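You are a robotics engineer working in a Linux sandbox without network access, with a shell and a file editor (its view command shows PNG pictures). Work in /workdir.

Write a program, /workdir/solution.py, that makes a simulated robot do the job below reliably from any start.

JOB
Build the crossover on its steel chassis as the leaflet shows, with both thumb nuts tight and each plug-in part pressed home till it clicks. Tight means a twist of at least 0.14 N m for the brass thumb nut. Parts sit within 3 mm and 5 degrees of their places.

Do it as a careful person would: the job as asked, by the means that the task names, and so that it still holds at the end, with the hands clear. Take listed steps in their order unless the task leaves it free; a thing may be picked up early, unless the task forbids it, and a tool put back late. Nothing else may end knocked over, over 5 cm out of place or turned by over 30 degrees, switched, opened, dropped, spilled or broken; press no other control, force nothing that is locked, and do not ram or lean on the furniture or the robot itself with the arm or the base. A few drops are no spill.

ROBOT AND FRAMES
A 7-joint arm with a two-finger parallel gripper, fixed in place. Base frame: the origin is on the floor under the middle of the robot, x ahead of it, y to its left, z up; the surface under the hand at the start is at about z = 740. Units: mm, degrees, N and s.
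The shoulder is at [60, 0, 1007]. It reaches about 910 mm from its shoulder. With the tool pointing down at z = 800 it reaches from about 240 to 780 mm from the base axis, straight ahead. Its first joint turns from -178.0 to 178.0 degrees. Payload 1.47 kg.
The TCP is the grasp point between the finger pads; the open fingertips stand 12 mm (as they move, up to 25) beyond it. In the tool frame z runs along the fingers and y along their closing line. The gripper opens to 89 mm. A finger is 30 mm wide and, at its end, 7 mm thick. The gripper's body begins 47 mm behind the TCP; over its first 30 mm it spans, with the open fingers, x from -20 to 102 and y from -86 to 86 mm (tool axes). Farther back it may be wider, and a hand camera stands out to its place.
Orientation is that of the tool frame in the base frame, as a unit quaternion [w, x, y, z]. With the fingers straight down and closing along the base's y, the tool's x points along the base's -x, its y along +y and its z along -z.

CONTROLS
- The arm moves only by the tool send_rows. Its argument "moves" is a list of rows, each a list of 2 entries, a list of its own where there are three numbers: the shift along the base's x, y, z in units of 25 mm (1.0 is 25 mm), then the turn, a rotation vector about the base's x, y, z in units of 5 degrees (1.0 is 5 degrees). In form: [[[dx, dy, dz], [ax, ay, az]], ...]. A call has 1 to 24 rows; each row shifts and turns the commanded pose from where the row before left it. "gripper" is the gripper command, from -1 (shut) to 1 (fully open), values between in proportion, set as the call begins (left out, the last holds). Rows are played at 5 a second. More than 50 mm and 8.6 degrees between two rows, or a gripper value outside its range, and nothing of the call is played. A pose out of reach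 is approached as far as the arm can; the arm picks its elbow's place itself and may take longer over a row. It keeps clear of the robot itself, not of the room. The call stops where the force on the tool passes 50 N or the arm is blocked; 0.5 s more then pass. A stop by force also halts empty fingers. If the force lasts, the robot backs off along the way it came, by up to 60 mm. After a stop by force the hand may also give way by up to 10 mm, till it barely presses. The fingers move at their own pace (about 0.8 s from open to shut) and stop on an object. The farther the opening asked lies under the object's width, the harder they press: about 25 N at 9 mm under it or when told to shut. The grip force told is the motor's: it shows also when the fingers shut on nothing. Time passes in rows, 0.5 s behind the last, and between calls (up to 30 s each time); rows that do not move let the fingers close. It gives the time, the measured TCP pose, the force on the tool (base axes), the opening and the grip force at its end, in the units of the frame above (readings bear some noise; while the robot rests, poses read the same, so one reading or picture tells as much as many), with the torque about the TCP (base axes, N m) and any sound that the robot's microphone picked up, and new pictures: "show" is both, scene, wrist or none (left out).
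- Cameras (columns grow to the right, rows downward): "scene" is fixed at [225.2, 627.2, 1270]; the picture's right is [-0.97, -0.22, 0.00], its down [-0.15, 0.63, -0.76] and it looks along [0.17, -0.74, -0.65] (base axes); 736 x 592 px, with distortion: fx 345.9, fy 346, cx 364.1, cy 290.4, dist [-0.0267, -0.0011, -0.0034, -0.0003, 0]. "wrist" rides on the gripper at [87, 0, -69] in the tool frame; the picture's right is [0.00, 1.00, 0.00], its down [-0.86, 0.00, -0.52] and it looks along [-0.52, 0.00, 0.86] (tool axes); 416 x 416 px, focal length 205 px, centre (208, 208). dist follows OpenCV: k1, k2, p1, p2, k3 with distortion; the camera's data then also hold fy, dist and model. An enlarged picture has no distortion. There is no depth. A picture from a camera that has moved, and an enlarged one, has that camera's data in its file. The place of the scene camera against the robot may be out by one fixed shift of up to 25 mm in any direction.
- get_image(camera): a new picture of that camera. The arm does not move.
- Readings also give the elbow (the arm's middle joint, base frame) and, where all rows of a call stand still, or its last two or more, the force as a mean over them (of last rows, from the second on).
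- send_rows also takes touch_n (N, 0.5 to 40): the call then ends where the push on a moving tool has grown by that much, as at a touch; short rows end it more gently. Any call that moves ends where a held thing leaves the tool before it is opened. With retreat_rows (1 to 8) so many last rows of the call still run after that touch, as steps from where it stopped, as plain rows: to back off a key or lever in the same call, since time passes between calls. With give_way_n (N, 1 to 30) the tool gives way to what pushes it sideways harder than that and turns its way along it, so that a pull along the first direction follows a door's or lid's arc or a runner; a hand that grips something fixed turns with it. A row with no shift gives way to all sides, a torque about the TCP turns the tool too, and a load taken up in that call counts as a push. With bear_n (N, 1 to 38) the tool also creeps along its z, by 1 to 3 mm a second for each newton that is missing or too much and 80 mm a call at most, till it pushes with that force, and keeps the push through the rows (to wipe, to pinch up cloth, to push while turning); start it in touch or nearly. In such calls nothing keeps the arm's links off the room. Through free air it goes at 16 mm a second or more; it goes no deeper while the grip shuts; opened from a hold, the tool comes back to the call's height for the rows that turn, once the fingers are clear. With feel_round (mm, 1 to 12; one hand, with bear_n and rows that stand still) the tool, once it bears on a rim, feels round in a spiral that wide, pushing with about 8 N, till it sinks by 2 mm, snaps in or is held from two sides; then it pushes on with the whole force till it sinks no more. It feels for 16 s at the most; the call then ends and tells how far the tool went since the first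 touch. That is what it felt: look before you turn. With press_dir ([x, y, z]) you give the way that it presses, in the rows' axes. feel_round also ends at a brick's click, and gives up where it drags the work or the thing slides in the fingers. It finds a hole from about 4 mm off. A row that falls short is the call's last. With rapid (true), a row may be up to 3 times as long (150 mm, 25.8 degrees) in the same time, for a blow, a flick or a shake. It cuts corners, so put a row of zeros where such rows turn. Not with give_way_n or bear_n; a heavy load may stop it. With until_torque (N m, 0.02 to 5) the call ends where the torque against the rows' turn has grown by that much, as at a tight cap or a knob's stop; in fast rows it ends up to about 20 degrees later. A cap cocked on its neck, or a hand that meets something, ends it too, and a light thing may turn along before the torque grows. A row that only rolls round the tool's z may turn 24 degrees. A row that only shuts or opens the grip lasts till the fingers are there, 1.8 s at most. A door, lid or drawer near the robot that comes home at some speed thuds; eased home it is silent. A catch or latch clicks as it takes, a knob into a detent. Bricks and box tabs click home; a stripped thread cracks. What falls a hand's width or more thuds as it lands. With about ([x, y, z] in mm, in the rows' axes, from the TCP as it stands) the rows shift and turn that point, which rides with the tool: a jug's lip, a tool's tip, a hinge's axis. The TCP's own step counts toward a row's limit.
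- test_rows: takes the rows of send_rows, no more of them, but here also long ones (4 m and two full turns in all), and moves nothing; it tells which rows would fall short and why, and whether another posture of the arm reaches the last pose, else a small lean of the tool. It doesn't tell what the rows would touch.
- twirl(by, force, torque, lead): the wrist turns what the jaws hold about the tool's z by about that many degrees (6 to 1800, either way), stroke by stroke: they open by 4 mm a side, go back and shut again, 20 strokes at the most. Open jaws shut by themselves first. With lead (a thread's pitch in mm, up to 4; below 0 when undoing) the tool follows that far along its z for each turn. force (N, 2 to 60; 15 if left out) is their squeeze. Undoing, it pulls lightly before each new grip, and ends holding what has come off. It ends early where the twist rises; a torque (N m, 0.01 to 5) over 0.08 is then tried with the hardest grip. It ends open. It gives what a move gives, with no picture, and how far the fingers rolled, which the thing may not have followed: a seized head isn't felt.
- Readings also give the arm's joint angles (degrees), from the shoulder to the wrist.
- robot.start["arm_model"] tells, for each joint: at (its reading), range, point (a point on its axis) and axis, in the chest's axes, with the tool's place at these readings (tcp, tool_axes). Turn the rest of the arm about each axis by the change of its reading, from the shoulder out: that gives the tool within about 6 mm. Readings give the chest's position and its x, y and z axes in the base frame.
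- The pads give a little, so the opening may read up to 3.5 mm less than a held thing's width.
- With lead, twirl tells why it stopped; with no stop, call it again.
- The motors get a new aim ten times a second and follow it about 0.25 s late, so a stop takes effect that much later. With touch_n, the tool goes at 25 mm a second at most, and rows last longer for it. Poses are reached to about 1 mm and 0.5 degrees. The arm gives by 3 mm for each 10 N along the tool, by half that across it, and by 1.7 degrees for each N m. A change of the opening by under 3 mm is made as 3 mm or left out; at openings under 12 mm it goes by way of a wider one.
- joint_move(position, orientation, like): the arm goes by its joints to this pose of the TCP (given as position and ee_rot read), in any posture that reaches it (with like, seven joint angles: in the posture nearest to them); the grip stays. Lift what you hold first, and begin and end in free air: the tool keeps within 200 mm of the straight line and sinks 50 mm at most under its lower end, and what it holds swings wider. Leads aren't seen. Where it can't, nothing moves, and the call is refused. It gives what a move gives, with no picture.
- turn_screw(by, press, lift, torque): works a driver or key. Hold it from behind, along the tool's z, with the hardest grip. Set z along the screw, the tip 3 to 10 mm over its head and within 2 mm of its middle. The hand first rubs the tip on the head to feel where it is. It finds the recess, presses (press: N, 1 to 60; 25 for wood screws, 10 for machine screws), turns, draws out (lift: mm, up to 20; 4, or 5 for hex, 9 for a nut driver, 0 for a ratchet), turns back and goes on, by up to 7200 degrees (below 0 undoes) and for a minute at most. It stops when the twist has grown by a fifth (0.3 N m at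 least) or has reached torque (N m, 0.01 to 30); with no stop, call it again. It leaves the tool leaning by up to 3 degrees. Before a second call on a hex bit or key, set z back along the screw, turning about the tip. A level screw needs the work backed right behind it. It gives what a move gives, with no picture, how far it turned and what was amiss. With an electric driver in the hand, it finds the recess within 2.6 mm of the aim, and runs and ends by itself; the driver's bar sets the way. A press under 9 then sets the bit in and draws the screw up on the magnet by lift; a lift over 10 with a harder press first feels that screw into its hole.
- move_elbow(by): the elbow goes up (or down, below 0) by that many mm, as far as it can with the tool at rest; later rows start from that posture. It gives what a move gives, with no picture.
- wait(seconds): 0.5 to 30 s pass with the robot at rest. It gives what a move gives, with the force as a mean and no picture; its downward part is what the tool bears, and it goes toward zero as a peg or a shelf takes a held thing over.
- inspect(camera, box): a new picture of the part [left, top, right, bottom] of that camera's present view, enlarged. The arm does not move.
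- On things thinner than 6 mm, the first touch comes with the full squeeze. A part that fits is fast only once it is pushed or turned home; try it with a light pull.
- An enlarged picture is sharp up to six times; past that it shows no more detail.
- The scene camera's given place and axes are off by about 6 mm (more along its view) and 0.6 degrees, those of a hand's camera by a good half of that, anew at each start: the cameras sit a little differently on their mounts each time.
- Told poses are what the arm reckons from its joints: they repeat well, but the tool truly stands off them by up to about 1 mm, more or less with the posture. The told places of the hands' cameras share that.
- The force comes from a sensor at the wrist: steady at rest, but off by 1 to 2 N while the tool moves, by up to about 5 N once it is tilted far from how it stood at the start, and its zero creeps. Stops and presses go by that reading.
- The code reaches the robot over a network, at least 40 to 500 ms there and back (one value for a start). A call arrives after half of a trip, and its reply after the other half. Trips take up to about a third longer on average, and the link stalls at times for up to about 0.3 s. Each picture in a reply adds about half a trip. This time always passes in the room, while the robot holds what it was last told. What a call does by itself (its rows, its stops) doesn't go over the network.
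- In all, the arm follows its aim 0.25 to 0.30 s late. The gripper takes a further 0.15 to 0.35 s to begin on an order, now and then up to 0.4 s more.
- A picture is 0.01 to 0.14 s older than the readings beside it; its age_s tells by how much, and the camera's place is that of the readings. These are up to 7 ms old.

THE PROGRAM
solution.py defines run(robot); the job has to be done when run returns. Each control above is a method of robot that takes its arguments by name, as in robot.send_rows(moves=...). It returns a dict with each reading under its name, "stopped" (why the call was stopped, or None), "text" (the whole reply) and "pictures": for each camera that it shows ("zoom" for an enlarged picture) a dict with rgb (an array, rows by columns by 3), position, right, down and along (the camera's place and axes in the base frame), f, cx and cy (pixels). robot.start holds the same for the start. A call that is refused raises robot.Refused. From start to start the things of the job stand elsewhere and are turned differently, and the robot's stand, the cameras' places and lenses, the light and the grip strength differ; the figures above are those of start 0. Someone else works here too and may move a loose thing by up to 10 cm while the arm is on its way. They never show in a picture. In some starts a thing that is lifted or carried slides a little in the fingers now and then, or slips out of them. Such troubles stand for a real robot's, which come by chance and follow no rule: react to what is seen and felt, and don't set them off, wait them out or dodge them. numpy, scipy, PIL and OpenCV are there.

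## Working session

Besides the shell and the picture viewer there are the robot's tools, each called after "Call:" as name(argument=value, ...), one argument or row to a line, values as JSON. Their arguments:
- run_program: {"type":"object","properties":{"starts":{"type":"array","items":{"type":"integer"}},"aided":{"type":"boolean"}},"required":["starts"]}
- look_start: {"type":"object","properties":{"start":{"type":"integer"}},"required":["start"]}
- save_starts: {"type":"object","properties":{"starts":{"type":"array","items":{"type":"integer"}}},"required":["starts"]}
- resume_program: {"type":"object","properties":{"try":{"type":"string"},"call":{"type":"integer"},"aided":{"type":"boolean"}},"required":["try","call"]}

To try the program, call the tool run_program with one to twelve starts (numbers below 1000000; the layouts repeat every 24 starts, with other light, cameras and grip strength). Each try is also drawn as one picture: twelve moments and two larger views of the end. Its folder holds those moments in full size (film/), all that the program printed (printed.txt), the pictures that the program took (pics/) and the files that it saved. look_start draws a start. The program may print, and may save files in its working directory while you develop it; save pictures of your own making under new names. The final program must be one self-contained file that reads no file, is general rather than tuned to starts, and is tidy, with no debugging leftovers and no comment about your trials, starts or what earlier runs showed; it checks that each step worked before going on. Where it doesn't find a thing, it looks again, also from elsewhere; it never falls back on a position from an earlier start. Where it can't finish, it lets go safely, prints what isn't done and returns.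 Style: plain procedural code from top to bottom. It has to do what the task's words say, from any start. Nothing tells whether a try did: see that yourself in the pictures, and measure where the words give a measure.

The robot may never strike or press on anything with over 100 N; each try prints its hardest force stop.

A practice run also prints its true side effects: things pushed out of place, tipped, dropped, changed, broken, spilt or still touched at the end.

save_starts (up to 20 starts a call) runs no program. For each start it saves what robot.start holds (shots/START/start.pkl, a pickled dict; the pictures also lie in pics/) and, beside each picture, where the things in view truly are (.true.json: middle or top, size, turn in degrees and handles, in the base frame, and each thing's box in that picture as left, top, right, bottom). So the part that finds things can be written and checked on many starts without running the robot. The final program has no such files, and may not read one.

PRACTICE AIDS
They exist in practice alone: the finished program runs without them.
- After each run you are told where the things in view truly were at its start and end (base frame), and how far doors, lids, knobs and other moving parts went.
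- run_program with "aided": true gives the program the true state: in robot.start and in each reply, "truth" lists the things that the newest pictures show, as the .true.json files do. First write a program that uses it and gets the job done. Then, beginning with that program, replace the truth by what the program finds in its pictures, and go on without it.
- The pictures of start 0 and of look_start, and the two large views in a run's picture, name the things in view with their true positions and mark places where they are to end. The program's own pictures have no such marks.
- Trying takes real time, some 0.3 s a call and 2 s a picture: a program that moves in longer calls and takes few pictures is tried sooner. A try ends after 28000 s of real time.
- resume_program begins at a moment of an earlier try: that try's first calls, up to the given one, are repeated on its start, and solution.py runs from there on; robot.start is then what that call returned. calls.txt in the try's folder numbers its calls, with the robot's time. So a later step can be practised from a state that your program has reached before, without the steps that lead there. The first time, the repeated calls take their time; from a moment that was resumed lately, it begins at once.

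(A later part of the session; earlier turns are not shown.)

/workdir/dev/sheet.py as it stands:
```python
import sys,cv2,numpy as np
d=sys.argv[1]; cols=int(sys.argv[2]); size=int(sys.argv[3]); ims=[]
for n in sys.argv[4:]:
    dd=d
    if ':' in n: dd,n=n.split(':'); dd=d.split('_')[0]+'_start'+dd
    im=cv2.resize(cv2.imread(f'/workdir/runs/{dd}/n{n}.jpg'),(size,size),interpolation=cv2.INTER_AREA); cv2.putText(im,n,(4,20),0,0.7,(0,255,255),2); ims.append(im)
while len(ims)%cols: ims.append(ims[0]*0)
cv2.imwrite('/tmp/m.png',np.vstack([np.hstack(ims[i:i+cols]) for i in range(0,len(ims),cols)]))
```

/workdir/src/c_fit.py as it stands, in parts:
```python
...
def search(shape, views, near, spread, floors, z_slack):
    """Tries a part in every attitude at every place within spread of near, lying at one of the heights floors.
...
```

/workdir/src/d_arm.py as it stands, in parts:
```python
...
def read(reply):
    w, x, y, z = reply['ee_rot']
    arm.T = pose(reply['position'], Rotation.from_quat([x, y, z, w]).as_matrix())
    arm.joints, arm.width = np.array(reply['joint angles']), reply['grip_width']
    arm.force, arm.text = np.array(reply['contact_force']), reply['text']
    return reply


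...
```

Call:
run_program(
  starts=[0,1,6,7,10,11,13,18],
)

```text
start 0: the program ran to its end; ended at 1347 s after 653 calls; force stops 0; side effects: none; picture: runs/015_start0/film.png
truly, at the start (base frame, mm): crossover chassis middle [600.0, 127.0, 770.0], turned 11.0 degrees; nylon spacer middle [696.0, 490.0, 754.0], turned -6.0 degrees; nylon spacer middle [528.0, 266.0, 746.0], turned -168.0 degrees; circuit board middle [523.0, 415.0, 765.0], turned 16.0 degrees; large copper coil middle [766.0, -64.0, 760.0], turned 43.0 degrees; small copper coil middle [798.0, -175.0, 754.0], turned -166.0 degrees; brass thumb nut middle [724.0, -177.0, 754.0], turned 160.0 degrees; brass thumb nut middle [651.0, -292.0, 746.0], turned -123.0 degrees; can capacitor middle [584.0, 23.0, 753.0], turned -54.0 degrees; can capacitor middle [669.0, -243.0, 758.0], turned 76.0 degrees; film capacitor middle [594.0, -236.0, 757.0], turned 30.0 degrees; film capacitor middle [677.0, -146.0, 755.0], turned -161.0 degrees; ceramic resistor middle [574.0, -128.0, 754.0], turned -45.0 degrees; ceramic resistor middle [531.0, -216.0, 746.0], turned 102.0 degrees; terminal plug middle [571.0, -188.0, 756.0], turned -156.0 degrees
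truly, at the end (base frame, mm): crossover chassis middle [600.0, 127.0, 770.0], turned 11.0 degrees; circuit board middle [601.0, 128.0, 775.0], turned 12.0 degrees; large copper coil middle [527.0, 139.0, 779.0], turned 67.0 degrees; small copper coil middle [679.0, 122.0, 777.0], turned -142.0 degrees; brass thumb nut middle [527.0, 138.0, 798.0], turned 170.0 degrees; brass thumb nut middle [678.0, 121.0, 794.0], turned -177.0 degrees; can capacitor middle [584.0, 23.0, 753.0], turned -55.0 degrees; film capacitor middle [594.0, -236.0, 757.0], turned 30.0 degrees; film capacitor middle [677.0, -146.0, 755.0], turned -161.0 degrees; ceramic resistor middle [574.0, -128.0, 754.0], turned -45.0 degrees; ceramic resistor middle [531.0, -216.0, 746.0], turned 102.0 degrees; terminal plug middle [571.0, -188.0, 756.0], turned -156.0 degrees; circuit board rest middle [665.0, 410.0, 750.0], turned -90.0 degrees; component board middle [665.0, -160.0, 744.0], turned -90.0 degrees; crossover leaflet middle [937.0, 121.0, 873.0], turned -89.0 degrees
Setback: the nut does not run down its stud.
Setback: no nut is to be seen.
Setback: no nut is to be seen.
Setback: no nut is to be seen.
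Setback: no nut is to be seen.
Setback: no nut is to be seen.
Setback: no nut is to be seen.
Setback: no nut is to be seen.
Setback: no nut is to be seen.
Setback: no nut is to be seen.
Not done: nut, blue can, black can, yellow capacitor, red capacitor, white resistor, grey resistor, terminal plug

start 1: the program ran to its end; ended at 1455 s after 578 calls; force stops 0; side effects: none; picture: runs/015_start1/film.png
truly, at the start (base frame, mm): crossover chassis middle [715.0, 170.0, 770.0], turned -90.0 degrees; nylon spacer middle [508.0, 558.0, 746.0], turned 96.0 degrees; nylon spacer middle [624.0, 321.0, 746.0], turned -64.0 degrees; circuit board middle [565.0, 402.0, 768.0], turned -172.0 degrees; large copper coil middle [820.0, -10.0, 760.0], turned 50.0 degrees; small copper coil middle [719.0, -3.0, 757.0], turned -80.0 degrees; brass thumb nut middle [786.0, -183.0, 754.0], turned 85.0 degrees; brass thumb nut middle [691.0, -240.0, 748.0], turned 4.0 degrees; can capacitor middle [762.0, -259.0, 753.0], turned -100.0 degrees; can capacitor middle [582.0, -144.0, 754.0], turned -149.0 degrees; film capacitor middle [728.0, -97.0, 757.0], turned 144.0 degrees; film capacitor middle [677.0, -101.0, 755.0], turned -74.0 degrees; ceramic resistor middle [576.0, -59.0, 751.0], turned -27.0 degrees; ceramic resistor middle [733.0, -192.0, 754.0], turned -18.0 degrees; terminal plug middle [670.0, -171.0, 756.0], turned 90.0 degrees; circuit board rest middle [715.0, 460.0, 750.0], turned -90.0 degrees
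truly, at the end (base frame, mm): crossover chassis middle [638.0, 165.0, 770.0], turned -81.0 degrees; nylon spacer middle [595.0, 52.0, 757.0], turned -108.0 degrees; nylon spacer middle [713.0, 71.0, 757.0], turned -138.0 degrees; circuit board middle [638.0, 165.0, 775.0], turned -82.0 degrees; large copper coil middle [653.0, 237.0, 779.0], turned -29.0 degrees; small copper coil middle [627.0, 87.0, 777.0], turned 4.0 degrees; brass thumb nut middle [627.0, 88.0, 793.0], turned 62.0 degrees; brass thumb nut middle [652.0, 238.0, 798.0], turned -109.0 degrees; can capacitor middle [762.0, -259.0, 753.0], turned -100.0 degrees; can capacitor middle [582.0, -144.0, 754.0], turned -149.0 degrees; film capacitor middle [728.0, -97.0, 757.0], turned 144.0 degrees; film capacitor middle [677.0, -101.0, 755.0], turned -74.0 degrees; ceramic resistor middle [576.0, -59.0, 751.0], turned -27.0 degrees; ceramic resistor middle [733.0, -192.0, 754.0], turned -18.0 degrees; terminal plug middle [670.0, -171.0, 756.0], turned 90.0 degrees; teal t-shirt middle [782.0, -384.0, 788.0], its own corners (two of the hem, then the upper outer ends) [[774.0, -291.0, 747.0], [801.0, -395.0, 746.0], [653.0, -304.0, 756.0], [842.0, -316.0, 745.0]], the middle of its top edge [749.0, -495.0, 749.0], 12% lying open
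Setback: the fingers met something at the blue can: stopped in row 8: the force on the tool changed by as much as was asked; the commanded pose now lies on the row's line, as far along as the tool got.
Setback: the fingers met something at the blue can: stopped in row 6: the force on the tool changed by as much as was asked; the commanded pose now lies on the row's line, as far along as the tool got.
Setback: the fingers met something at the blue can: stopped in row 9: the force on the tool changed by as much as was asked; the commanded pose now lies on the row's line, as far along as the tool got.
Setback: the fingers met something at the blue can: stopped in row 8: the force on the tool changed by as much as was asked; the commanded pose now lies on the row's line, as far along as the tool got.
Setback: that may not be the blue can.
Setback: the fingers met something at the blue can: stopped in row 6: the force on the tool changed by as much as was asked; the commanded pose now lies on the row's line, as far along as the tool got.
Setback: the fingers met something at the blue can: stopped in row 10: the force on the tool changed by as much as was asked; the commanded pose now lies on the row's line, as far along as the tool got.
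Setback: the fingers met something at the blue can: stopped in row 8: the force on the tool changed by as much as was asked; the commanded pose now lies on the row's line, as far along as the tool got.
Setback: the fingers met something at the blue can: stopped in row 10: the force on the tool changed by as much as was asked; the commanded pose now lies on the row's line, as far along as the tool got.
Setback: that may not be the blue can.
Not done: blue can, black can, yellow capacitor, red capacitor, white resistor, grey resistor, terminal plug

start 6: the program ran to its end; ended at 1934 s after 914 calls; force stops 0; side effects: none; picture: runs/015_start6/film.png
truly, at the start (base frame, mm): crossover chassis middle [681.0, 219.0, 770.0], turned -92.0 degrees; nylon spacer middle [564.0, 327.0, 746.0], turned 53.0 degrees; circuit board middle [513.0, 496.0, 768.0], turned -130.0 degrees; large copper coil middle [740.0, 15.0, 760.0], turned -90.0 degrees; small copper coil middle [716.0, -52.0, 757.0], turned -31.0 degrees; brass thumb nut middle [775.0, -151.0, 754.0], turned -58.0 degrees; brass thumb nut middle [708.0, -114.0, 754.0], turned 65.0 degrees; can capacitor middle [670.0, 20.0, 768.0], turned -90.0 degrees; can capacitor middle [629.0, 4.0, 758.0], turned -13.0 degrees; film capacitor middle [641.0, -56.0, 757.0], turned -103.0 degrees; film capacitor middle [560.0, -4.0, 755.0], turned 130.0 degrees; ceramic resistor middle [595.0, -137.0, 754.0], turned 86.0 degrees; ceramic resistor middle [529.0, -78.0, 749.0], turned 88.0 degrees; terminal plug middle [530.0, -133.0, 748.0], turned -150.0 degrees; component board middle [665.0, -60.0, 744.0], turned -90.0 degrees; blue shorts middle [453.0, -343.0, 830.0], its own corners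 (two of the hem, then the upper outer ends) [[473.0, -299.0, 807.0], [324.0, -316.0, 765.0], [343.0, -412.0, 773.0], [486.0, -419.0, 764.0]], the middle of its top edge [385.0, -355.0, 780.0], 18% lying open
truly, at the end (base frame, mm): crossover chassis middle [605.0, 214.0, 770.0], turned -102.0 degrees; nylon spacer middle [567.0, 329.0, 757.0], turned 9.0 degrees; circuit board middle [605.0, 214.0, 775.0], turned -102.0 degrees; large copper coil middle [644.0, 278.0, 779.0], turned 168.0 degrees; small copper coil middle [568.0, 145.0, 777.0], turned 32.0 degrees; brass thumb nut middle [643.0, 278.0, 798.0], turned -93.0 degrees; brass thumb nut middle [568.0, 145.0, 793.0], turned 67.0 degrees; can capacitor middle [642.0, 176.0, 787.0], turned -72.0 degrees; can capacitor middle [629.0, 134.0, 783.0], turned 0.0 degrees; film capacitor middle [652.0, 221.0, 781.0], turned -102.0 degrees; film capacitor middle [556.0, 200.0, 779.0], turned -102.0 degrees; ceramic resistor middle [596.0, 290.0, 777.0], turned 78.0 degrees; ceramic resistor middle [565.0, 292.0, 777.0], turned 78.0 degrees; terminal plug middle [565.0, 243.0, 778.0], turned -102.0 degrees; circuit board rest middle [665.0, 510.0, 750.0], turned -90.0 degrees; component board middle [665.0, -60.0, 744.0], turned -90.0 degrees
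Setback: a move was cut short: stopped in row 4: the held thing left the tool; the commanded pose is now the measured one.
Setback: a swing was cut short: the held thing left the tool; the commanded pose is now the measured one.
Setback: a swing was cut short: the held thing left the tool; the commanded pose is now the measured one.
Setback: a move was cut short: stopped in row 4: the held thing left the tool; the commanded pose is now the measured one.
The crossover is built.

start 7: the program ran to its end; ended at 2067 s after 955 calls; force stops 0; side effects: none; picture: runs/015_start7/film.png
truly, at the start (base frame, mm): crossover chassis middle [719.0, 186.0, 770.0], turned -89.0 degrees; nylon spacer middle [578.0, 283.0, 746.0], turned 118.0 degrees; nylon spacer middle [598.0, 364.0, 754.0], turned -91.0 degrees; circuit board middle [630.0, 501.0, 772.0], turned 20.0 degrees; large copper coil middle [745.0, -186.0, 760.0], turned -11.0 degrees; small copper coil middle [679.0, 20.0, 755.0], turned -1.0 degrees; brass thumb nut middle [793.0, -2.0, 750.0], turned 93.0 degrees; brass thumb nut middle [663.0, -229.0, 754.0], turned -10.0 degrees; can capacitor middle [741.0, -8.0, 761.0], turned -60.0 degrees; can capacitor middle [625.0, -137.0, 758.0], turned 13.0 degrees; film capacitor middle [669.0, -115.0, 757.0], turned 26.0 degrees; film capacitor middle [585.0, -38.0, 755.0], turned -33.0 degrees; ceramic resistor middle [546.0, -146.0, 754.0], turned 71.0 degrees; ceramic resistor middle [681.0, -50.0, 754.0], turned 123.0 degrees; terminal plug middle [536.0, -86.0, 754.0], turned -43.0 degrees; component board middle [665.0, -110.0, 744.0], turned -90.0 degrees
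truly, at the end (base frame, mm): crossover chassis middle [644.0, 176.0, 770.0], turned -88.0 degrees; circuit board middle [644.0, 177.0, 775.0], turned -88.0 degrees; large copper coil middle [665.0, 248.0, 779.0], turned -74.0 degrees; small copper coil middle [625.0, 101.0, 777.0], turned 138.0 degrees; brass thumb nut middle [666.0, 247.0, 798.0], turned 143.0 degrees; brass thumb nut middle [625.0, 101.0, 793.0], turned -83.0 degrees; can capacitor middle [689.0, 149.0, 787.0], turned -115.0 degrees; can capacitor middle [687.0, 105.0, 783.0], turned 10.0 degrees; film capacitor middle [688.0, 195.0, 781.0], turned -88.0 degrees; film capacitor middle [600.0, 151.0, 779.0], turned -88.0 degrees; ceramic resistor middle [617.0, 248.0, 777.0], turned 92.0 degrees; ceramic resistor middle [586.0, 242.0, 777.0], turned 93.0 degrees; terminal plug middle [598.0, 195.0, 778.0], turned 93.0 degrees; circuit board rest middle [665.0, 460.0, 750.0], turned -90.0 degrees; crossover leaflet middle [933.0, 127.0, 873.0], turned -91.0 degrees; component board middle [665.0, -110.0, 744.0], turned -90.0 degrees
Setback: a swing was cut short: the held thing left the tool; the commanded pose is now the measured one.
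Setback: a swing was cut short: the held thing left the tool; the commanded pose is now the measured one.
Setback: a move was cut short: stopped in row 4: the held thing left the tool; the commanded pose is now the measured one.
Setback: a place is out of reach.
Setback: a place is out of reach.
The crossover is built.

start 10: the program ran to its end; ended at 1619 s after 862 calls; force stops 0; side effects: none; picture: runs/015_start10/film.png
truly, at the start (base frame, mm): crossover chassis middle [601.0, 74.0, 770.0], turned -4.0 degrees; circuit board middle [594.0, 346.0, 772.0], turned -66.0 degrees; large copper coil middle [765.0, -123.0, 760.0], turned -7.0 degrees; small copper coil middle [744.0, -211.0, 757.0], turned -88.0 degrees; brass thumb nut middle [769.0, -321.0, 754.0], turned 126.0 degrees; brass thumb nut middle [605.0, -342.0, 748.0], turned -77.0 degrees; can capacitor middle [664.0, -33.0, 753.0], turned -74.0 degrees; can capacitor middle [627.0, -152.0, 758.0], turned -91.0 degrees; film capacitor middle [525.0, -202.0, 749.0], turned 75.0 degrees; film capacitor middle [632.0, -296.0, 760.0], turned -88.0 degrees; ceramic resistor middle [666.0, -147.0, 754.0], turned -87.0 degrees; ceramic resistor middle [582.0, -190.0, 754.0], turned -52.0 degrees; terminal plug middle [563.0, -258.0, 756.0], turned -133.0 degrees; blue shorts middle [453.0, -493.0, 830.0], its own corners (two of the hem, then the upper outer ends) [[473.0, -449.0, 807.0], [324.0, -466.0, 765.0], [343.0, -562.0, 773.0], [486.0, -569.0, 764.0]], the middle of its top edge [385.0, -505.0, 780.0], 18% lying open; beige shorts middle [450.0, -483.0, 770.0], its own corners (two of the hem, then the upper outer ends) [[459.0, -438.0, 745.0], [328.0, -448.0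, 745.0], [330.0, -552.0, 749.0], [479.0, -577.0, 746.0]], the middle of its top edge [373.0, -504.0, 745.0], 18% lying open; component board middle [669.0, -209.0, 744.0], turned -88.0 degrees
truly, at the end (base frame, mm): crossover chassis middle [601.0, 73.0, 770.0], turned -4.0 degrees; nylon spacer middle [500.0, 140.0, 757.0], turned -139.0 degrees; circuit board middle [602.0, 74.0, 775.0], turned -3.0 degrees; large copper coil middle [534.0, 103.0, 779.0], turned -18.0 degrees; small copper coil middle [675.0, 47.0, 777.0], turned 105.0 degrees; brass thumb nut middle [533.0, 103.0, 798.0], turned 147.0 degrees; brass thumb nut middle [675.0, 47.0, 793.0], turned 74.0 degrees; can capacitor middle [634.0, 116.0, 787.0], turned -34.0 degrees; can capacitor middle [678.0, 109.0, 783.0], turned 106.0 degrees; film capacitor middle [589.0, 119.0, 781.0], turned -3.0 degrees; film capacitor middle [623.0, 27.0, 779.0], turned -3.0 degrees; ceramic resistor middle [529.0, 54.0, 777.0], turned -4.0 degrees; ceramic resistor middle [531.0, 23.0, 777.0], turned -4.0 degrees; terminal plug middle [579.0, 30.0, 778.0], turned -3.0 degrees; component board middle [669.0, -209.0, 744.0], turned -88.0 degrees; crossover leaflet middle [904.0, 164.0, 873.0], turned -90.0 degrees
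Setback: the nut does not run down its stud.
The crossover is built.

start 11: the program ran to its end; ended at 1929 s after 862 calls; force stops 0; side effects: none; picture: runs/015_start11/film.png
truly, at the start (base frame, mm): crossover chassis middle [685.0, 162.0, 770.0], turned -85.0 degrees; nylon spacer middle [648.0, 582.0, 754.0], turned -58.0 degrees; nylon spacer middle [533.0, 350.0, 746.0], turned -165.0 degrees; circuit board middle [554.0, 435.0, 770.0], turned 144.0 degrees; large copper coil middle [740.0, -35.0, 760.0], turned -90.0 degrees; small copper coil middle [790.0, -129.0, 756.0], turned 19.0 degrees; brass thumb nut middle [727.0, -242.0, 751.0], turned -175.0 degrees; brass thumb nut middle [671.0, -213.0, 754.0], turned -56.0 degrees; can capacitor middle [670.0, -30.0, 768.0], turned -90.0 degrees; can capacitor middle [527.0, -90.0, 750.0], turned -130.0 degrees; film capacitor middle [590.0, -152.0, 757.0], turned 6.0 degrees; film capacitor middle [535.0, -174.0, 752.0], turned 167.0 degrees; ceramic resistor middle [615.0, -197.0, 754.0], turned 166.0 degrees; ceramic resistor middle [660.0, -76.0, 754.0], turned 125.0 degrees; terminal plug middle [539.0, -40.0, 755.0], turned 41.0 degrees; blue shorts middle [453.0, -393.0, 830.0], its own corners (two of the hem, then the upper outer ends) [[473.0, -349.0, 807.0], [324.0, -366.0, 765.0], [343.0, -462.0, 773.0], [486.0, -469.0, 764.0]], the middle of its top edge [385.0, -405.0, 780.0], 18% lying open
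truly, at the end (base frame, mm): crossover chassis middle [661.0, 165.0, 770.0], turned -75.0 degrees; circuit board middle [661.0, 166.0, 775.0], turned -75.0 degrees; large copper coil middle [667.0, 240.0, 779.0], turned -162.0 degrees; small copper coil middle [659.0, 87.0, 777.0], turned 122.0 degrees; brass thumb nut middle [667.0, 239.0, 798.0], turned -29.0 degrees; brass thumb nut middle [659.0, 87.0, 793.0], turned -72.0 degrees; can capacitor middle [712.0, 148.0, 787.0], turned -74.0 degrees; can capacitor middle [719.0, 105.0, 783.0], turned 22.0 degrees; film capacitor middle [700.0, 193.0, 781.0], turned -74.0 degrees; film capacitor middle [624.0, 131.0, 779.0], turned -75.0 degrees; ceramic resistor middle [619.0, 229.0, 777.0], turned -75.0 degrees; ceramic resistor middle [590.0, 217.0, 777.0], turned 105.0 degrees; terminal plug middle [613.0, 173.0, 778.0], turned 106.0 degrees; component board middle [665.0, -110.0, 744.0], turned -90.0 degrees; circuit board rest middle [665.0, 460.0, 750.0], turned -90.0 degrees; crossover leaflet middle [948.0, 186.0, 873.0], turned -93.0 degrees
Setback: a move was cut short: stopped in row 3: the held thing left the tool; the commanded pose is now the measured one.
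Setback: the fingers did not close on the spacer as they should.
Setback: the spacer is not where it was.
The crossover is built.

start 13: the program ran to its end; ended at 1472 s after 712 calls; force stops 0; side effects: none; picture: runs/015_start13/film.png
truly, at the start (base frame, mm): crossover chassis middle [588.0, 121.0, 770.0], turned 172.0 degrees; nylon spacer middle [508.0, 441.0, 746.0], turned -100.0 degrees; nylon spacer middle [434.0, 400.0, 746.0], turned -66.0 degrees; nylon spacer middle [550.0, 243.0, 746.0], turned 19.0 degrees; nylon spacer middle [524.0, 325.0, 746.0], turned 174.0 degrees; circuit board middle [669.0, 444.0, 772.0], turned -10.0 degrees; large copper coil middle [740.0, -85.0, 760.0], turned -90.0 degrees; small copper coil middle [775.0, -179.0, 757.0], turned 14.0 degrees; brass thumb nut middle [795.0, -126.0, 748.0], turned 21.0 degrees; brass thumb nut middle [463.0, -291.0, 746.0], turned -85.0 degrees; can capacitor middle [693.0, 5.0, 753.0], turned -124.0 degrees; can capacitor middle [690.0, -110.0, 758.0], turned -29.0 degrees; film capacitor middle [527.0, -109.0, 749.0], turned -78.0 degrees; film capacitor middle [653.0, -235.0, 755.0], turned -108.0 degrees; ceramic resistor middle [665.0, -177.0, 754.0], turned 70.0 degrees; ceramic resistor middle [574.0, -137.0, 754.0], turned 158.0 degrees
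truly, at the end (base frame, mm): crossover chassis middle [587.0, 121.0, 770.0], turned 172.0 degrees; circuit board middle [588.0, 122.0, 775.0], turned 172.0 degrees; large copper coil middle [654.0, 87.0, 779.0], turned -37.0 degrees; small copper coil middle [517.0, 154.0, 777.0], turned 14.0 degrees; brass thumb nut middle [516.0, 154.0, 793.0], turned 28.0 degrees; brass thumb nut middle [653.0, 86.0, 798.0], turned 174.0 degrees; can capacitor middle [552.0, 82.0, 787.0], turned 161.0 degrees; can capacitor middle [509.0, 93.0, 783.0], turned -127.0 degrees; film capacitor middle [597.0, 75.0, 781.0], turned -8.0 degrees; film capacitor middle [571.0, 170.0, 779.0], turned 171.0 degrees; ceramic resistor middle [663.0, 135.0, 777.0], turned 172.0 degrees; ceramic resistor middle [663.0, 166.0, 777.0], turned 171.0 degrees; terminal plug middle [614.0, 163.0, 778.0], turned -8.0 degrees; circuit board rest middle [665.0, 410.0, 750.0], turned -90.0 degrees; crossover leaflet middle [951.0, 70.0, 873.0], turned -91.0 degrees; component board middle [665.0, -160.0, 744.0], turned -90.0 degrees
Setback: a move was cut short: stopped in row 4: the held thing left the tool; the commanded pose is now the measured one.
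The crossover is built.

start 18: the program ran to its end; ended at 1613 s after 867 calls; force stops 0; side effects: none; picture: runs/015_start18/film.png
truly, at the start (base frame, mm): crossover chassis middle [599.0, 219.0, 770.0], turned 166.0 degrees; nylon spacer middle [481.0, 636.0, 746.0], turned 99.0 degrees; nylon spacer middle [549.0, 414.0, 754.0], turned -40.0 degrees; circuit board middle [507.0, 476.0, 768.0], turned 32.0 degrees; large copper coil middle [760.0, 4.0, 760.0], turned 28.0 degrees; small copper coil middle [741.0, -90.0, 757.0], turned 91.0 degrees; brass thumb nut middle [757.0, -192.0, 751.0], turned 180.0 degrees; brass thumb nut middle [658.0, -197.0, 746.0], turned 21.0 degrees; can capacitor middle [692.0, 33.0, 761.0], turned 41.0 degrees; can capacitor middle [608.0, -122.0, 758.0], turned -28.0 degrees; film capacitor middle [660.0, -95.0, 762.0], turned -90.0 degrees; film capacitor middle [551.0, -81.0, 755.0], turned 81.0 degrees; ceramic resistor middle [612.0, -21.0, 754.0], turned 25.0 degrees; ceramic resistor middle [528.0, -26.0, 746.0], turned -113.0 degrees; terminal plug middle [551.0, -135.0, 756.0], turned 153.0 degrees; blue shorts middle [453.0, -343.0, 830.0], its own corners (two of the hem, then the upper outer ends) [[473.0, -299.0, 807.0], [324.0, -316.0, 765.0], [343.0, -412.0, 773.0], [486.0, -419.0, 764.0]], the middle of its top edge [385.0, -355.0, 780.0], 18% lying open
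truly, at the end (base frame, mm): crossover chassis middle [567.0, 220.0, 770.0], turned 172.0 degrees; circuit board middle [567.0, 221.0, 775.0], turned 172.0 degrees; large copper coil middle [633.0, 186.0, 779.0], turned 169.0 degrees; small copper coil middle [497.0, 254.0, 777.0], turned 82.0 degrees; brass thumb nut middle [496.0, 253.0, 793.0], turned -100.0 degrees; brass thumb nut middle [633.0, 185.0, 798.0], turned -80.0 degrees; can capacitor middle [531.0, 182.0, 787.0], turned -49.0 degrees; can capacitor middle [488.0, 192.0, 783.0], turned 100.0 degrees; film capacitor middle [576.0, 174.0, 781.0], turned -8.0 degrees; film capacitor middle [550.0, 269.0, 779.0], turned -8.0 degrees; ceramic resistor middle [642.0, 234.0, 777.0], turned 171.0 degrees; ceramic resistor middle [642.0, 265.0, 777.0], turned -9.0 degrees; terminal plug middle [593.0, 262.0, 778.0], turned -9.0 degrees; circuit board rest middle [665.0, 510.0, 750.0], turned -90.0 degrees; crossover leaflet middle [912.0, 258.0, 873.0], turned -91.0 degrees; component board middle [675.0, -59.0, 744.0], turned -92.0 degrees
Setback: the chassis is not where it was.
Setback: the fingers met something at the spacer: stopped in row 13: the force on the tool changed by as much as was asked; the commanded pose now lies on the row's line, as far along as the tool got.
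Setback: the fingers did not close on the grey resistor as they should.
The crossover is built.
```

```bash
cd /workdir; for s in 0 10; do echo == $s; grep -n "twirl\|SETBACK\|felt\| down \|hold nut\|home nut\|plate board" runs/015_start$s/trace.txt | awk '/hold nut/{n++} n>=1' | awk '/no nut/{m++} m<1' | sed 's/^[0-9]*://; s/{.by[^}]*}//; s/.mean force: [^]]*]., //; s/ j\[[^]]*\]//' | grep -v '^\* [0-9]* twirl' | cut -c1-220 | head -34; done
```

```text
== 0
* 332 hold nut 0.49 [-0.08 -0.00 0.44] [-0.00 0.76 0.00] pic[74]
* 333 plate board 0.74 [-0.19 0.17 -0.20] pic[75, 76]
* 338 down 6.5 [0.35 -0.14] [-0.30 -1.10 0.50]
339 636.0 twirl  p[527.0, 138.2, 823.0] f[0.0, -0.8, 0.2] m[0.12, 0.01, 0.01] w33.1 ['fingers rolled: 1070.0', 'strokes: 7']
341 698.0 twirl  p[526.6, 137.9, 820.1] f[-0.2, -0.8, 0.2] m[0.12, -0.01, 0.01] w32.9 ['fingers rolled: 900.0', 'strokes: 6']
343 732.5 twirl  p[526.2, 137.9, 819.7] f[-0.3, -0.8, 0.0] m[0.12, -0.03, 0.0] w33.6 ['fingers rolled: 206.0', 'strokes: 4', 'stopped: the twist at the wrist rose to the torque asked for']
345 768.4 twirl  p[526.6, 138.2, 819.2] f[0.1, -1.0, 0.1] m[0.16, 0.01, 0.0] w32.9 ['fingers rolled: 181.0', 'strokes: 5', 'stopped: the twist at the wrist rose to the torque asked for']
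* 349 home nut 0.66 [0.00 -0.03 -0.20] 0.04 pic[77]
* 365 hold nut 0.62 [-0.22 -0.01 0.23] [-0.00 0.54 0.00] pic[81]
* 366 plate board 0.69 [0.31 -0.19 -0.21] pic[82, 83]
* 368 down 6.4 [-0.49 -0.98] [0.10 -1.40 0.40]
369 867.8 twirl  p[678.1, 120.9, 823.3] f[-0.2, -0.6, 0.0] m[0.1, -0.03, -0.01] w32.4 ['fingers rolled: 1070.0', 'strokes: 7']
371 927.8 twirl  p[679.0, 125.5, 824.9] f[-0.5, -0.6, 0.4] m[0.09, -0.06, -0.01] w0.0 ['fingers rolled: 720.0', 'strokes: 5', 'stopped: the grip shut on nothing']
373 931.3 twirl  p[680.2, 121.7, 826.2] f[-0.4, -0.7, 0.5] m[0.11, -0.05, -0.01] w0.0 ['fingers rolled: 0.0', 'strokes: 0', 'stopped: the jaws are shut, and hold nothing']
375 934.7 twirl  p[679.0, 121.2, 826.3] f[0.0, -0.9, 0.3] m[0.14, 0.02, -0.01] w0.0 ['fingers rolled: 0.0', 'strokes: 0', 'stopped: the jaws are shut, and hold nothing']
377 938.2 twirl  p[678.8, 122.4, 826.2] f[-0.4, -0.8, 0.3] m[0.13, -0.06, 0.0] w0.0 ['fingers rolled: 0.0', 'strokes: 0', 'stopped: the jaws are shut, and hold nothing']
379 941.6 twirl  p[680.1, 121.8, 826.1] f[-0.5, -0.8, 0.2] m[0.13, -0.06, 0.0] w0.0 ['fingers rolled: 0.0', 'strokes: 0', 'stopped: the jaws are shut, and hold nothing']
381 945.1 twirl  p[678.7, 122.3, 826.2] f[-0.4, -0.5, 0.2] m[0.09, -0.05, 0.0] w0.0 ['fingers rolled: 0.0', 'strokes: 0', 'stopped: the jaws are shut, and hold nothing']
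383 948.5 twirl  p[679.9, 121.5, 826.0] f[-0.2, -0.7, 0.2] m[0.11, -0.03, 0.0] w0.0 ['fingers rolled: 0.0', 'strokes: 0', 'stopped: the jaws are shut, and hold nothing']
385 951.9 twirl  p[678.6, 122.4, 825.8] f[-0.4, -0.7, 0.2] m[0.12, -0.05, -0.01] w0.0 ['fingers rolled: 0.0', 'strokes: 0', 'stopped: the jaws are shut, and hold nothing']
387 955.6 twirl  p[679.8, 121.6, 826.1] f[-0.5, -0.7, 0.4] m[0.12, -0.07, -0.01] w0.0 ['fingers rolled: 0.0', 'strokes: 0', 'stopped: the jaws are shut, and hold nothing']
389 959.1 twirl  p[678.9, 121.3, 826.2] f[-0.5, -0.8, 0.3] m[0.14, -0.06, -0.01] w0.0 ['fingers rolled: 0.0', 'strokes: 0', 'stopped: the jaws are shut, and hold nothing']
391 962.8 twirl  p[679.4, 122.2, 826.2] f[-0.6, -0.7, 0.1] m[0.13, -0.07, -0.01] w0.0 ['fingers rolled: 0.0', 'strokes: 0', 'stopped: the jaws are shut, and hold nothing']
393 966.4 twirl  p[679.4, 122.2, 826.2] f[-0.5, -0.7, 0.0] m[0.12, -0.06, -0.01] w0.0 ['fingers rolled: 0.0', 'strokes: 0', 'stopped: the jaws are shut, and hold nothing']
395 970.0 twirl  p[679.4, 122.4, 826.0] f[-0.6, -0.8, 0.2] m[0.14, -0.07, -0.01] w0.0 ['fingers rolled: 0.0', 'strokes: 0', 'stopped: the jaws are shut, and hold nothing']
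397 973.5 twirl  p[678.9, 121.0, 825.9] f[-0.2, -0.7, 0.1] m[0.12, -0.03, -0.01] w0.0 ['fingers rolled: 0.0', 'strokes: 0', 'stopped: the jaws are shut, and hold nothing']
399 976.9 twirl  p[679.7, 122.5, 826.1] f[-0.4, -0.6, 0.0] m[0.1, -0.06, 0.0] w0.0 ['fingers rolled: 0.0', 'strokes: 0', 'stopped: the jaws are shut, and hold nothing']
* 402 SETBACK the nut does not run down its stud
== 10
* 323 hold nut 0.55 [-0.02 0.01 -0.06] [-0.00 0.06 0.00] pic[74]
* 324 plate board 0.77 [-0.43 -0.28 0.38] pic[75, 76]
* 329 down 7.8 [0.56 0.38] [-0.80 0.20 0.60]
* 330 felt 5.8 [-2.34 -0.52] [-0.30 0.70 0.50]
331 538.7 twirl  p[533.2, 102.8, 823.1] f[-1.2, -0.1, 0.1] m[-0.01, -0.16, 0.02] w32.4 ['fingers rolled: 1060.0', 'strokes: 7']
333 599.4 twirl  p[532.8, 102.9, 820.9] f[-1.1, 0.0, 0.3] m[-0.01, -0.14, 0.02] w32.4 ['fingers rolled: 900.0', 'strokes: 6']
335 633.6 twirl  p[532.7, 103.0, 820.9] f[-1.2, -0.1, 0.4] m[0.0, -0.13, 0.02] w32.4 ['fingers rolled: 208.0', 'strokes: 4', 'stopped: the twist at the wrist rose to the torque asked for']
337 645.7 twirl  p[533.8, 104.0, 820.9] f[-1.2, 0.1, 0.2] m[-0.02, -0.16, 0.02] w32.4 ['fingers rolled: 2.0', 'strokes: 2', 'stopped: the twist at the wrist rose to the torque asked for']
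* 341 home nut 0.62 [-0.36 0.26 1.38] 0.11 pic[77]
* 375 hold nut 0.62 [-0.29 -0.02 -0.31] [-0.00 -0.06 -0.00] pic[84]
* 376 plate board 0.75 [-0.52 -0.06 0.30] pic[85, 86]
* 381 down 7.1 [-0.45 0.08] [-2.60 0.10 0.10]
382 729.1 twirl  p[676.2, 45.1, 821.8] f[-1.2, 0.1, 0.2] m[-0.04, -0.16, 0.01] w0.0 ['fingers rolled: 180.0', 'strokes: 2', 'stopped: the grip shut on nothing']
384 732.0 twirl  p[675.5, 46.9, 821.7] f[-1.3, 0.2, 0.4] m[-0.06, -0.16, 0.02] w0.0 ['fingers rolled: 0.0', 'strokes: 0', 'stopped: the jaws are shut, and hold nothing']
386 735.0 twirl  p[675.4, 46.8, 821.7] f[-1.2, 0.0, 0.2] m[-0.02, -0.15, 0.01] w0.0 ['fingers rolled: 0.0', 'strokes: 0', 'stopped: the jaws are shut, and hold nothing']
388 737.9 twirl  p[674.8, 46.2, 821.9] f[-1.3, 0.2, 0.2] m[-0.05, -0.17, 0.02] w0.0 ['fingers rolled: 0.0', 'strokes: 0', 'stopped: the jaws are shut, and hold nothing']
390 740.8 twirl  p[675.8, 47.4, 821.8] f[-1.1, 0.1, 0.1] m[-0.04, -0.14, 0.01] w0.0 ['fingers rolled: 0.0', 'strokes: 0', 'stopped: the jaws are shut, and hold nothing']
392 743.7 twirl  p[675.9, 46.4, 821.8] f[-1.4, -0.1, 0.2] m[-0.02, -0.18, 0.01] w0.0 ['fingers rolled: 0.0', 'strokes: 0', 'stopped: the jaws are shut, and hold nothing']
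394 746.9 twirl  p[674.4, 46.6, 821.3] f[-1.4, -0.1, 0.2] m[-0.02, -0.17, 0.01] w0.0 ['fingers rolled: 0.0', 'strokes: 0', 'stopped: the jaws are shut, and hold nothing']
396 749.8 twirl  p[675.5, 46.9, 821.2] f[-1.2, 0.0, 0.2] m[-0.03, -0.14, 0.01] w0.0 ['fingers rolled: 0.0', 'strokes: 0', 'stopped: the jaws are shut, and hold nothing']
398 752.7 twirl  p[675.5, 46.9, 821.2] f[-1.2, 0.0, 0.2] m[-0.03, -0.15, 0.02] w0.0 ['fingers rolled: 0.0', 'strokes: 0', 'stopped: the jaws are shut, and hold nothing']
400 755.7 twirl  p[675.6, 46.8, 821.2] f[-1.3, 0.0, 0.2] m[-0.02, -0.16, 0.02] w0.0 ['fingers rolled: 0.0', 'strokes: 0', 'stopped: the jaws are shut, and hold nothing']
402 758.6 twirl  p[675.0, 46.4, 821.1] f[-1.4, 0.0, 0.2] m[-0.03, -0.18, 0.02] w0.0 ['fingers rolled: 0.0', 'strokes: 0', 'stopped: the jaws are shut, and hold nothing']
404 761.6 twirl  p[675.0, 46.4, 821.1] f[-1.5, -0.1, 0.3] m[-0.01, -0.19, 0.02] w0.0 ['fingers rolled: 0.0', 'strokes: 0', 'stopped: the jaws are shut, and hold nothing']
406 764.5 twirl  p[675.0, 46.4, 821.1] f[-1.4, -0.1, 0.2] m[-0.01, -0.17, 0.02] w0.0 ['fingers rolled: 0.0', 'strokes: 0', 'stopped: the jaws are shut, and hold nothing']
408 767.5 twirl  p[675.6, 47.5, 821.3] f[-1.2, 0.1, 0.4] m[-0.03, -0.15, 0.01] w0.0 ['fingers rolled: 0.0', 'strokes: 0', 'stopped: the jaws are shut, and hold nothing']
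410 770.4 twirl  p[675.8, 46.4, 821.1] f[-1.4, 0.0, 0.6] m[-0.03, -0.18, 0.01] w0.0 ['fingers rolled: 0.0', 'strokes: 0', 'stopped: the jaws are shut, and hold nothing']
412 773.3 twirl  p[674.9, 46.6, 821.4] f[-1.3, -0.1, 0.2] m[0.0, -0.15, 0.02] w0.0 ['fingers rolled: 0.0', 'strokes: 0', 'stopped: the jaws are shut, and hold nothing']
414 776.3 twirl  p[674.9, 46.6, 821.4] f[-1.3, -0.1, 0.4] m[0.0, -0.15, 0.02] w0.0 ['fingers rolled: 0.0', 'strokes: 0', 'stopped: the jaws are shut, and hold nothing']
416 779.2 twirl  p[675.6, 47.0, 821.6] f[-1.3, 0.1, 0.3] m[-0.03, -0.14, 0.01] w0.0 ['fingers rolled: 0.0', 'strokes: 0', 'stopped: the jaws are shut, and hold nothing']
418 782.1 twirl  p[675.6, 47.0, 821.6] f[-1.2, 0.1, 0.3] m[-0.04, -0.13, 0.01] w0.0 ['fingers rolled: 0.0', 'strokes: 0', 'stopped: the jaws are shut, and hold nothing']
420 785.3 twirl  p[675.7, 45.9, 821.7] f[-1.4, -0.1, 0.4] m[-0.01, -0.16, 0.01] w0.0 ['fingers rolled: 0.0', 'strokes: 0', 'stopped: the jaws are shut, and hold nothing']
422 788.2 twirl  p[674.3, 46.8, 821.7] f[-1.3, -0.3, 0.3] m[0.02, -0.16, 0.01] w0.0 ['fingers rolled: 0.0', 'strokes: 0', 'stopped: the jaws are shut, and hold nothing']
424 791.1 twirl  p[675.3, 47.1, 821.6] f[-1.3, -0.3, 0.2] m[0.02, -0.15, 0.01] w0.0 ['fingers rolled: 0.0', 'strokes: 0', 'stopped: the jaws are shut, and hold nothing']
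```

```bash
cd /workdir && python3 - <<'EOF'
import re,glob
for d in sorted(glob.glob('runs/015_*')):
    L=open(d+'/trace.txt').read().split('\n'); on=False; out=''
    for i,l in enumerate(L):
        w=l.split()
        if l.startswith('*'):
            if w[2]=='hold': 
                on=w[3]=='nut'
                if on: out+='\n  '+d[-7:]+' '
            if on and w[2] in('down','felt'): out+=f"{w[2]} {w[3]} {w[4]} {w[5]} | "
            if on and w[2]=='twirl' and w[-1]!='0.00':
                j=re.search(r' j\[(.*?)\]',L[i-1])[1].split(', ')
                out+=f"{w[3]} {w[4]} {w[5]} r{w[-1][:-2]} j{j[2]},{j[6]} | "
            if on and w[2]=='home': out+='home '+w[6]; on=False
    print(out.strip('\n'))
EOF
```

```text
  _start0 down 6.5 [0.35 -0.14] | 3.1 [-0.15 -0.44] r1070 j-16,158 | 0.18 [-0.55 -0.74] r900 j-15,159 | -0.22 [-0.95 -0.74] r206 j10,-17 | -0.72 [-0.55 -0.44] r181 j9,-10 | home -0.03
  _start0 down 6.4 [-0.49 -0.98] | 2.90 [-1.19 -0.98] r1070 j-28,159 | 4.5 [-0.29 3.6] r720 j5,-4 | 
  _start1 down 6.1 [-0.89 0.46] | 3.7 [-0.69 0.76] r1070 j-26,164 | 1.47 [0.21 0.96] r900 j-25,164 | 0.77 [-0.19 0.66] r226 j8,0 | 1.17 [-0.79 0.56] r1. j7,2 | home 0.35
  _start1 down 6.4 [-0.05 0.25] | 2.99 [0.95 0.95] r1080 j-30,171 | 1.59 [1.05 0.55] r900 j-31,172 | 1.59 [0.25 0.65] r183 j-6,45 | 1.69 [1.15 0.15] r1. j-6,50 | home 0.37
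  start10 down 7.8 [0.56 0.38] | felt 5.8 [-2.34 -0.52] | 2.49 [-0.64 -0.32] r1060 j-16,155 | 0.29 [-1.04 -0.22] r900 j-16,156 | 0.29 [-1.14 -0.12] r208 j9,-26 | 0.29 [-0.04 0.88] r2. j9,-24 | home 0.26
  start10 down 7.1 [-0.45 0.08] | 6.9 [0.85 -1.62] r180 j1,-2 | 
  start10 down 6.2 [-0.71 -0.10] | 3.1 [-1.11 -0.20] r1090 j-32,168 | 0.46 [-1.01 -0.10] r1080 j-32,170 | 0.46 [-0.21 -0.30] r11 j-4,28 | 0.36 [0.09 -0.60] r2. j-5,35 | home -0.11
  start11 down 8.0 [0.05 -0.27] | felt 6.5 [0.05 -0.97] | 3.5 [0.45 -0.77] r1070 j-26,162 | 0.75 [0.25 -0.77] r900 j-25,162 | 0.25 [0.35 -0.37] r207 j11,-17 | 0.15 [0.15 -0.67] r29 j5,12 | home -0.08
  start11 down 6.1 [-0.45 -0.68] | 4.3 [0.75 -0.28] r1080 j-32,173 | 2.38 [0.75 -0.78] r1080 j-32,173 | 2.88 [0.95 -0.88] r17 j-3,32 | 2.78 [0.15 -0.38] r1. j-4,37 | home -0.14
  start13 down 6.0 [-0.56 -0.42] | 3.3 [-0.76 -0.32] r1080 j-31,166 | 2.20 [-0.16 -0.32] r900 j-30,166 | 2.30 [-0.56 -0.52] r183 j-2,28 | 2.20 [-0.06 -0.52] r1. j-3,31 | home -0.18
  start13 down 6.0 [-0.51 -0.42] | 2.93 [-0.11 -0.42] r1060 j-14,157 | 0.73 [0.19 -0.22] r900 j-14,158 | 0.73 [-0.91 -0.72] r208 j12,-23 | 0.53 [-0.11 -0.02] r1. j11,-21 | home -0.02
  start18 down 6.2 [-0.18 -0.65] | 1.71 [-0.88 -1.45] r1090 j-29,170 | -1.69 [-1.28 -1.05] r900 j-28,172 | 0.01 [-0.88 -0.95] r183 j2,24 | 0.21 [0.12 -1.25] r1. j2,27 | home -0.53
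  start18 down 7.9 [-0.05 0.49] | felt 5.9 [-0.35 -0.81] | 2.55 [-0.45 -1.61] r1100 j-46,175 | -0.05 [-1.05 -1.31] r900 j-47,175 | -0.45 [-1.15 -1.41] r183 j-14,22 | -0.05 [0.95 -1.31] r1. j-13,22 | home -0.66
  _start6 down 6.5 [-0.35 0.55] | 3.00 [-0.15 0.45] r1070 j-25,165 | 1.50 [-0.35 0.15] r890 j-23,156 | 1.10 [-0.65 -0.15] r231 j11,-10 | 1.20 [0.25 0.85] r1. j10,-8 | home 0.27
  _start6 down 6.4 [-0.08 -0.33] | 3.8 [-0.28 -0.43] r1100 j-46,176 | 2.82 [-0.78 -0.13] r900 j-49,175 | 1.92 [-0.78 -0.43] r172 j-12,20 | 1.82 [0.42 -0.43] r1. j-12,23 | home 0.01
  _start7 down 6.0 [0.43 -0.25] | 3.8 [0.43 0.25] r1070 j-27,166 | 2.43 [0.93 0.15] r890 j-23,157 | 1.83 [0.23 -0.45] r231 j10,-13 | 1.63 [0.53 -0.35] r1. j10,-9 | home -0.15
  _start7 down 6.1 [0.20 -0.17] | 4.9 [-0.20 -0.07] r1080 j-31,174 | 4.5 [-0.70 -0.47] r900 j-30,173 | 4.3 [-0.00 -0.07] r206 j5,-7 | 4.3 [0.20 -0.07] r1. j5,-6 | home -0.10
```

```bash
cd /workdir && grep '^\*' runs/015_start1/trace.txt | awk '/examine blue/{n++} n>=1' | tail -42 | head -14 | cut -c1-140; grep -B1 "SETBACK the fingers met" runs/015_start1/trace.txt | grep -v '^\*' | grep -v '^--' | cut -c1-10 | tr '\n' ' '; grep "touch_n': 4" runs/015_start1/trace.txt | tail -8 | sed 's/{.*}//; s/\[.stopped.*//' | cut -c1-150
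```

```text
* 470 examine blue can 0.25 [761.9 -259.4 753.5] [0.98 -0.19 0.04] 0.38 pic[100, 101]
* 470 plan blue can [0.98 -0.19 0.00] 46.8 False 10.0 10.2 18.0
* 474 hover blue can 0.48 [-0.32 -0.59 0.00] pic[102]
* 476 SETBACK the fingers met something at the blue can: stopped in row 8: the force on the tool changed by as much as was asked; the comman
* 482 examine blue can 0.22 [762.4 -259.1 753.3] [0.98 -0.19 0.04] 0.35 pic[103, 104]
* 482 plan blue can [0.98 -0.19 0.00] 50.5 False 10.0 10.3 18.0
* 486 hover blue can 0.51 [-0.98 -1.02 0.00] pic[105]
* 488 SETBACK the fingers met something at the blue can: stopped in row 6: the force on the tool changed by as much as was asked; the comman
* 493 examine blue can 0.24 [761.8 -259.4 753.7] [-0.98 0.19 -0.04] 0.37 pic[106, 107]
* 493 plan blue can [0.98 -0.19 0.00] 50.7 False 20.0 11.8 24.8
* 497 hover blue can 0.60 [-0.58 -0.84 -0.00] pic[108]
* 499 SETBACK the fingers met something at the blue can: stopped in row 9: the force on the tool changed by as much as was asked; the comman
* 505 examine blue can 0.25 [761.8 -259.4 753.5] [-0.98 0.18 -0.04] 0.37 pic[109, 110]
* 505 plan blue can [0.98 -0.18 0.00] 51.8 False 10.0 10.6 18.0
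476 1258.0 488 1281.0 499 1303.4 511 1327.0 531 1363.6 543 1387.2 555 1410.6 567 1434.3 475 1256.2 send_rows  p[751.4, -245.4, 800.0] f[0.6, 0.8, 0.2] m[-0.05, 0.1, -0.02] w32.5 j[-16, 56, 1, 63, -18, 50, 3] 
487 1279.1 send_rows  p[762.0, -245.2, 805.5] f[0.5, 0.9, -0.6] m[-0.05, 0.06, -0.01] w35.5 j[-16, 59, 1, 57, -18, 53, 3] 
498 1301.5 send_rows  p[735.2, -243.8, 792.1] f[-0.5, 2.9, -0.3] m[0.0, 0.13, -0.1] w31.5 j[-17, 48, -1, 84, -23, 28, 8] 
510 1325.1 send_rows  p[752.3, -245.8, 799.6] f[0.6, 0.6, 0.4] m[-0.05, 0.1, -0.03] w31.9 j[-17, 57, 2, 62, -20, 50, 4] 
530 1361.6 send_rows  p[762.9, -245.3, 805.1] f[1.6, 1.5, 0.1] m[-0.06, 0.1, 0.0] w36.5 j[-16, 59, 1, 57, -18, 53, 3] 
542 1385.3 send_rows  p[736.3, -243.8, 791.8] f[1.4, 2.8, -0.7] m[-0.06, 0.12, -0.04] w31.2 j[-17, 48, -2, 84, -22, 28, 8] 
554 1408.7 send_rows  p[751.8, -246.7, 799.7] f[0.7, 1.1, 0.6] m[-0.09, 0.14, -0.07] w31.9 j[-17, 57, 2, 63, -20, 50, 3] 
566 1432.5 send_rows  p[737.6, -244.7, 789.8] f[1.2, 2.4, -0.4] m[-0.08, 0.1, -0.05] w31.9 j[-16, 48, -2, 84, -22, 28, 8] 
```

```bash
cd /workdir && python3 dev/sheet.py 015_start1 3 500 100 101 102; ls runs/015_start1/film | head -20
```

```text
00_0s.png
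01_34s.png
02_92s.png
03_148s.png
04_210s.png
05_300s.png
06_422s.png
07_586s.png
08_765s.png
09_1033s.png
10_1248s.png
11_1455s.png
```

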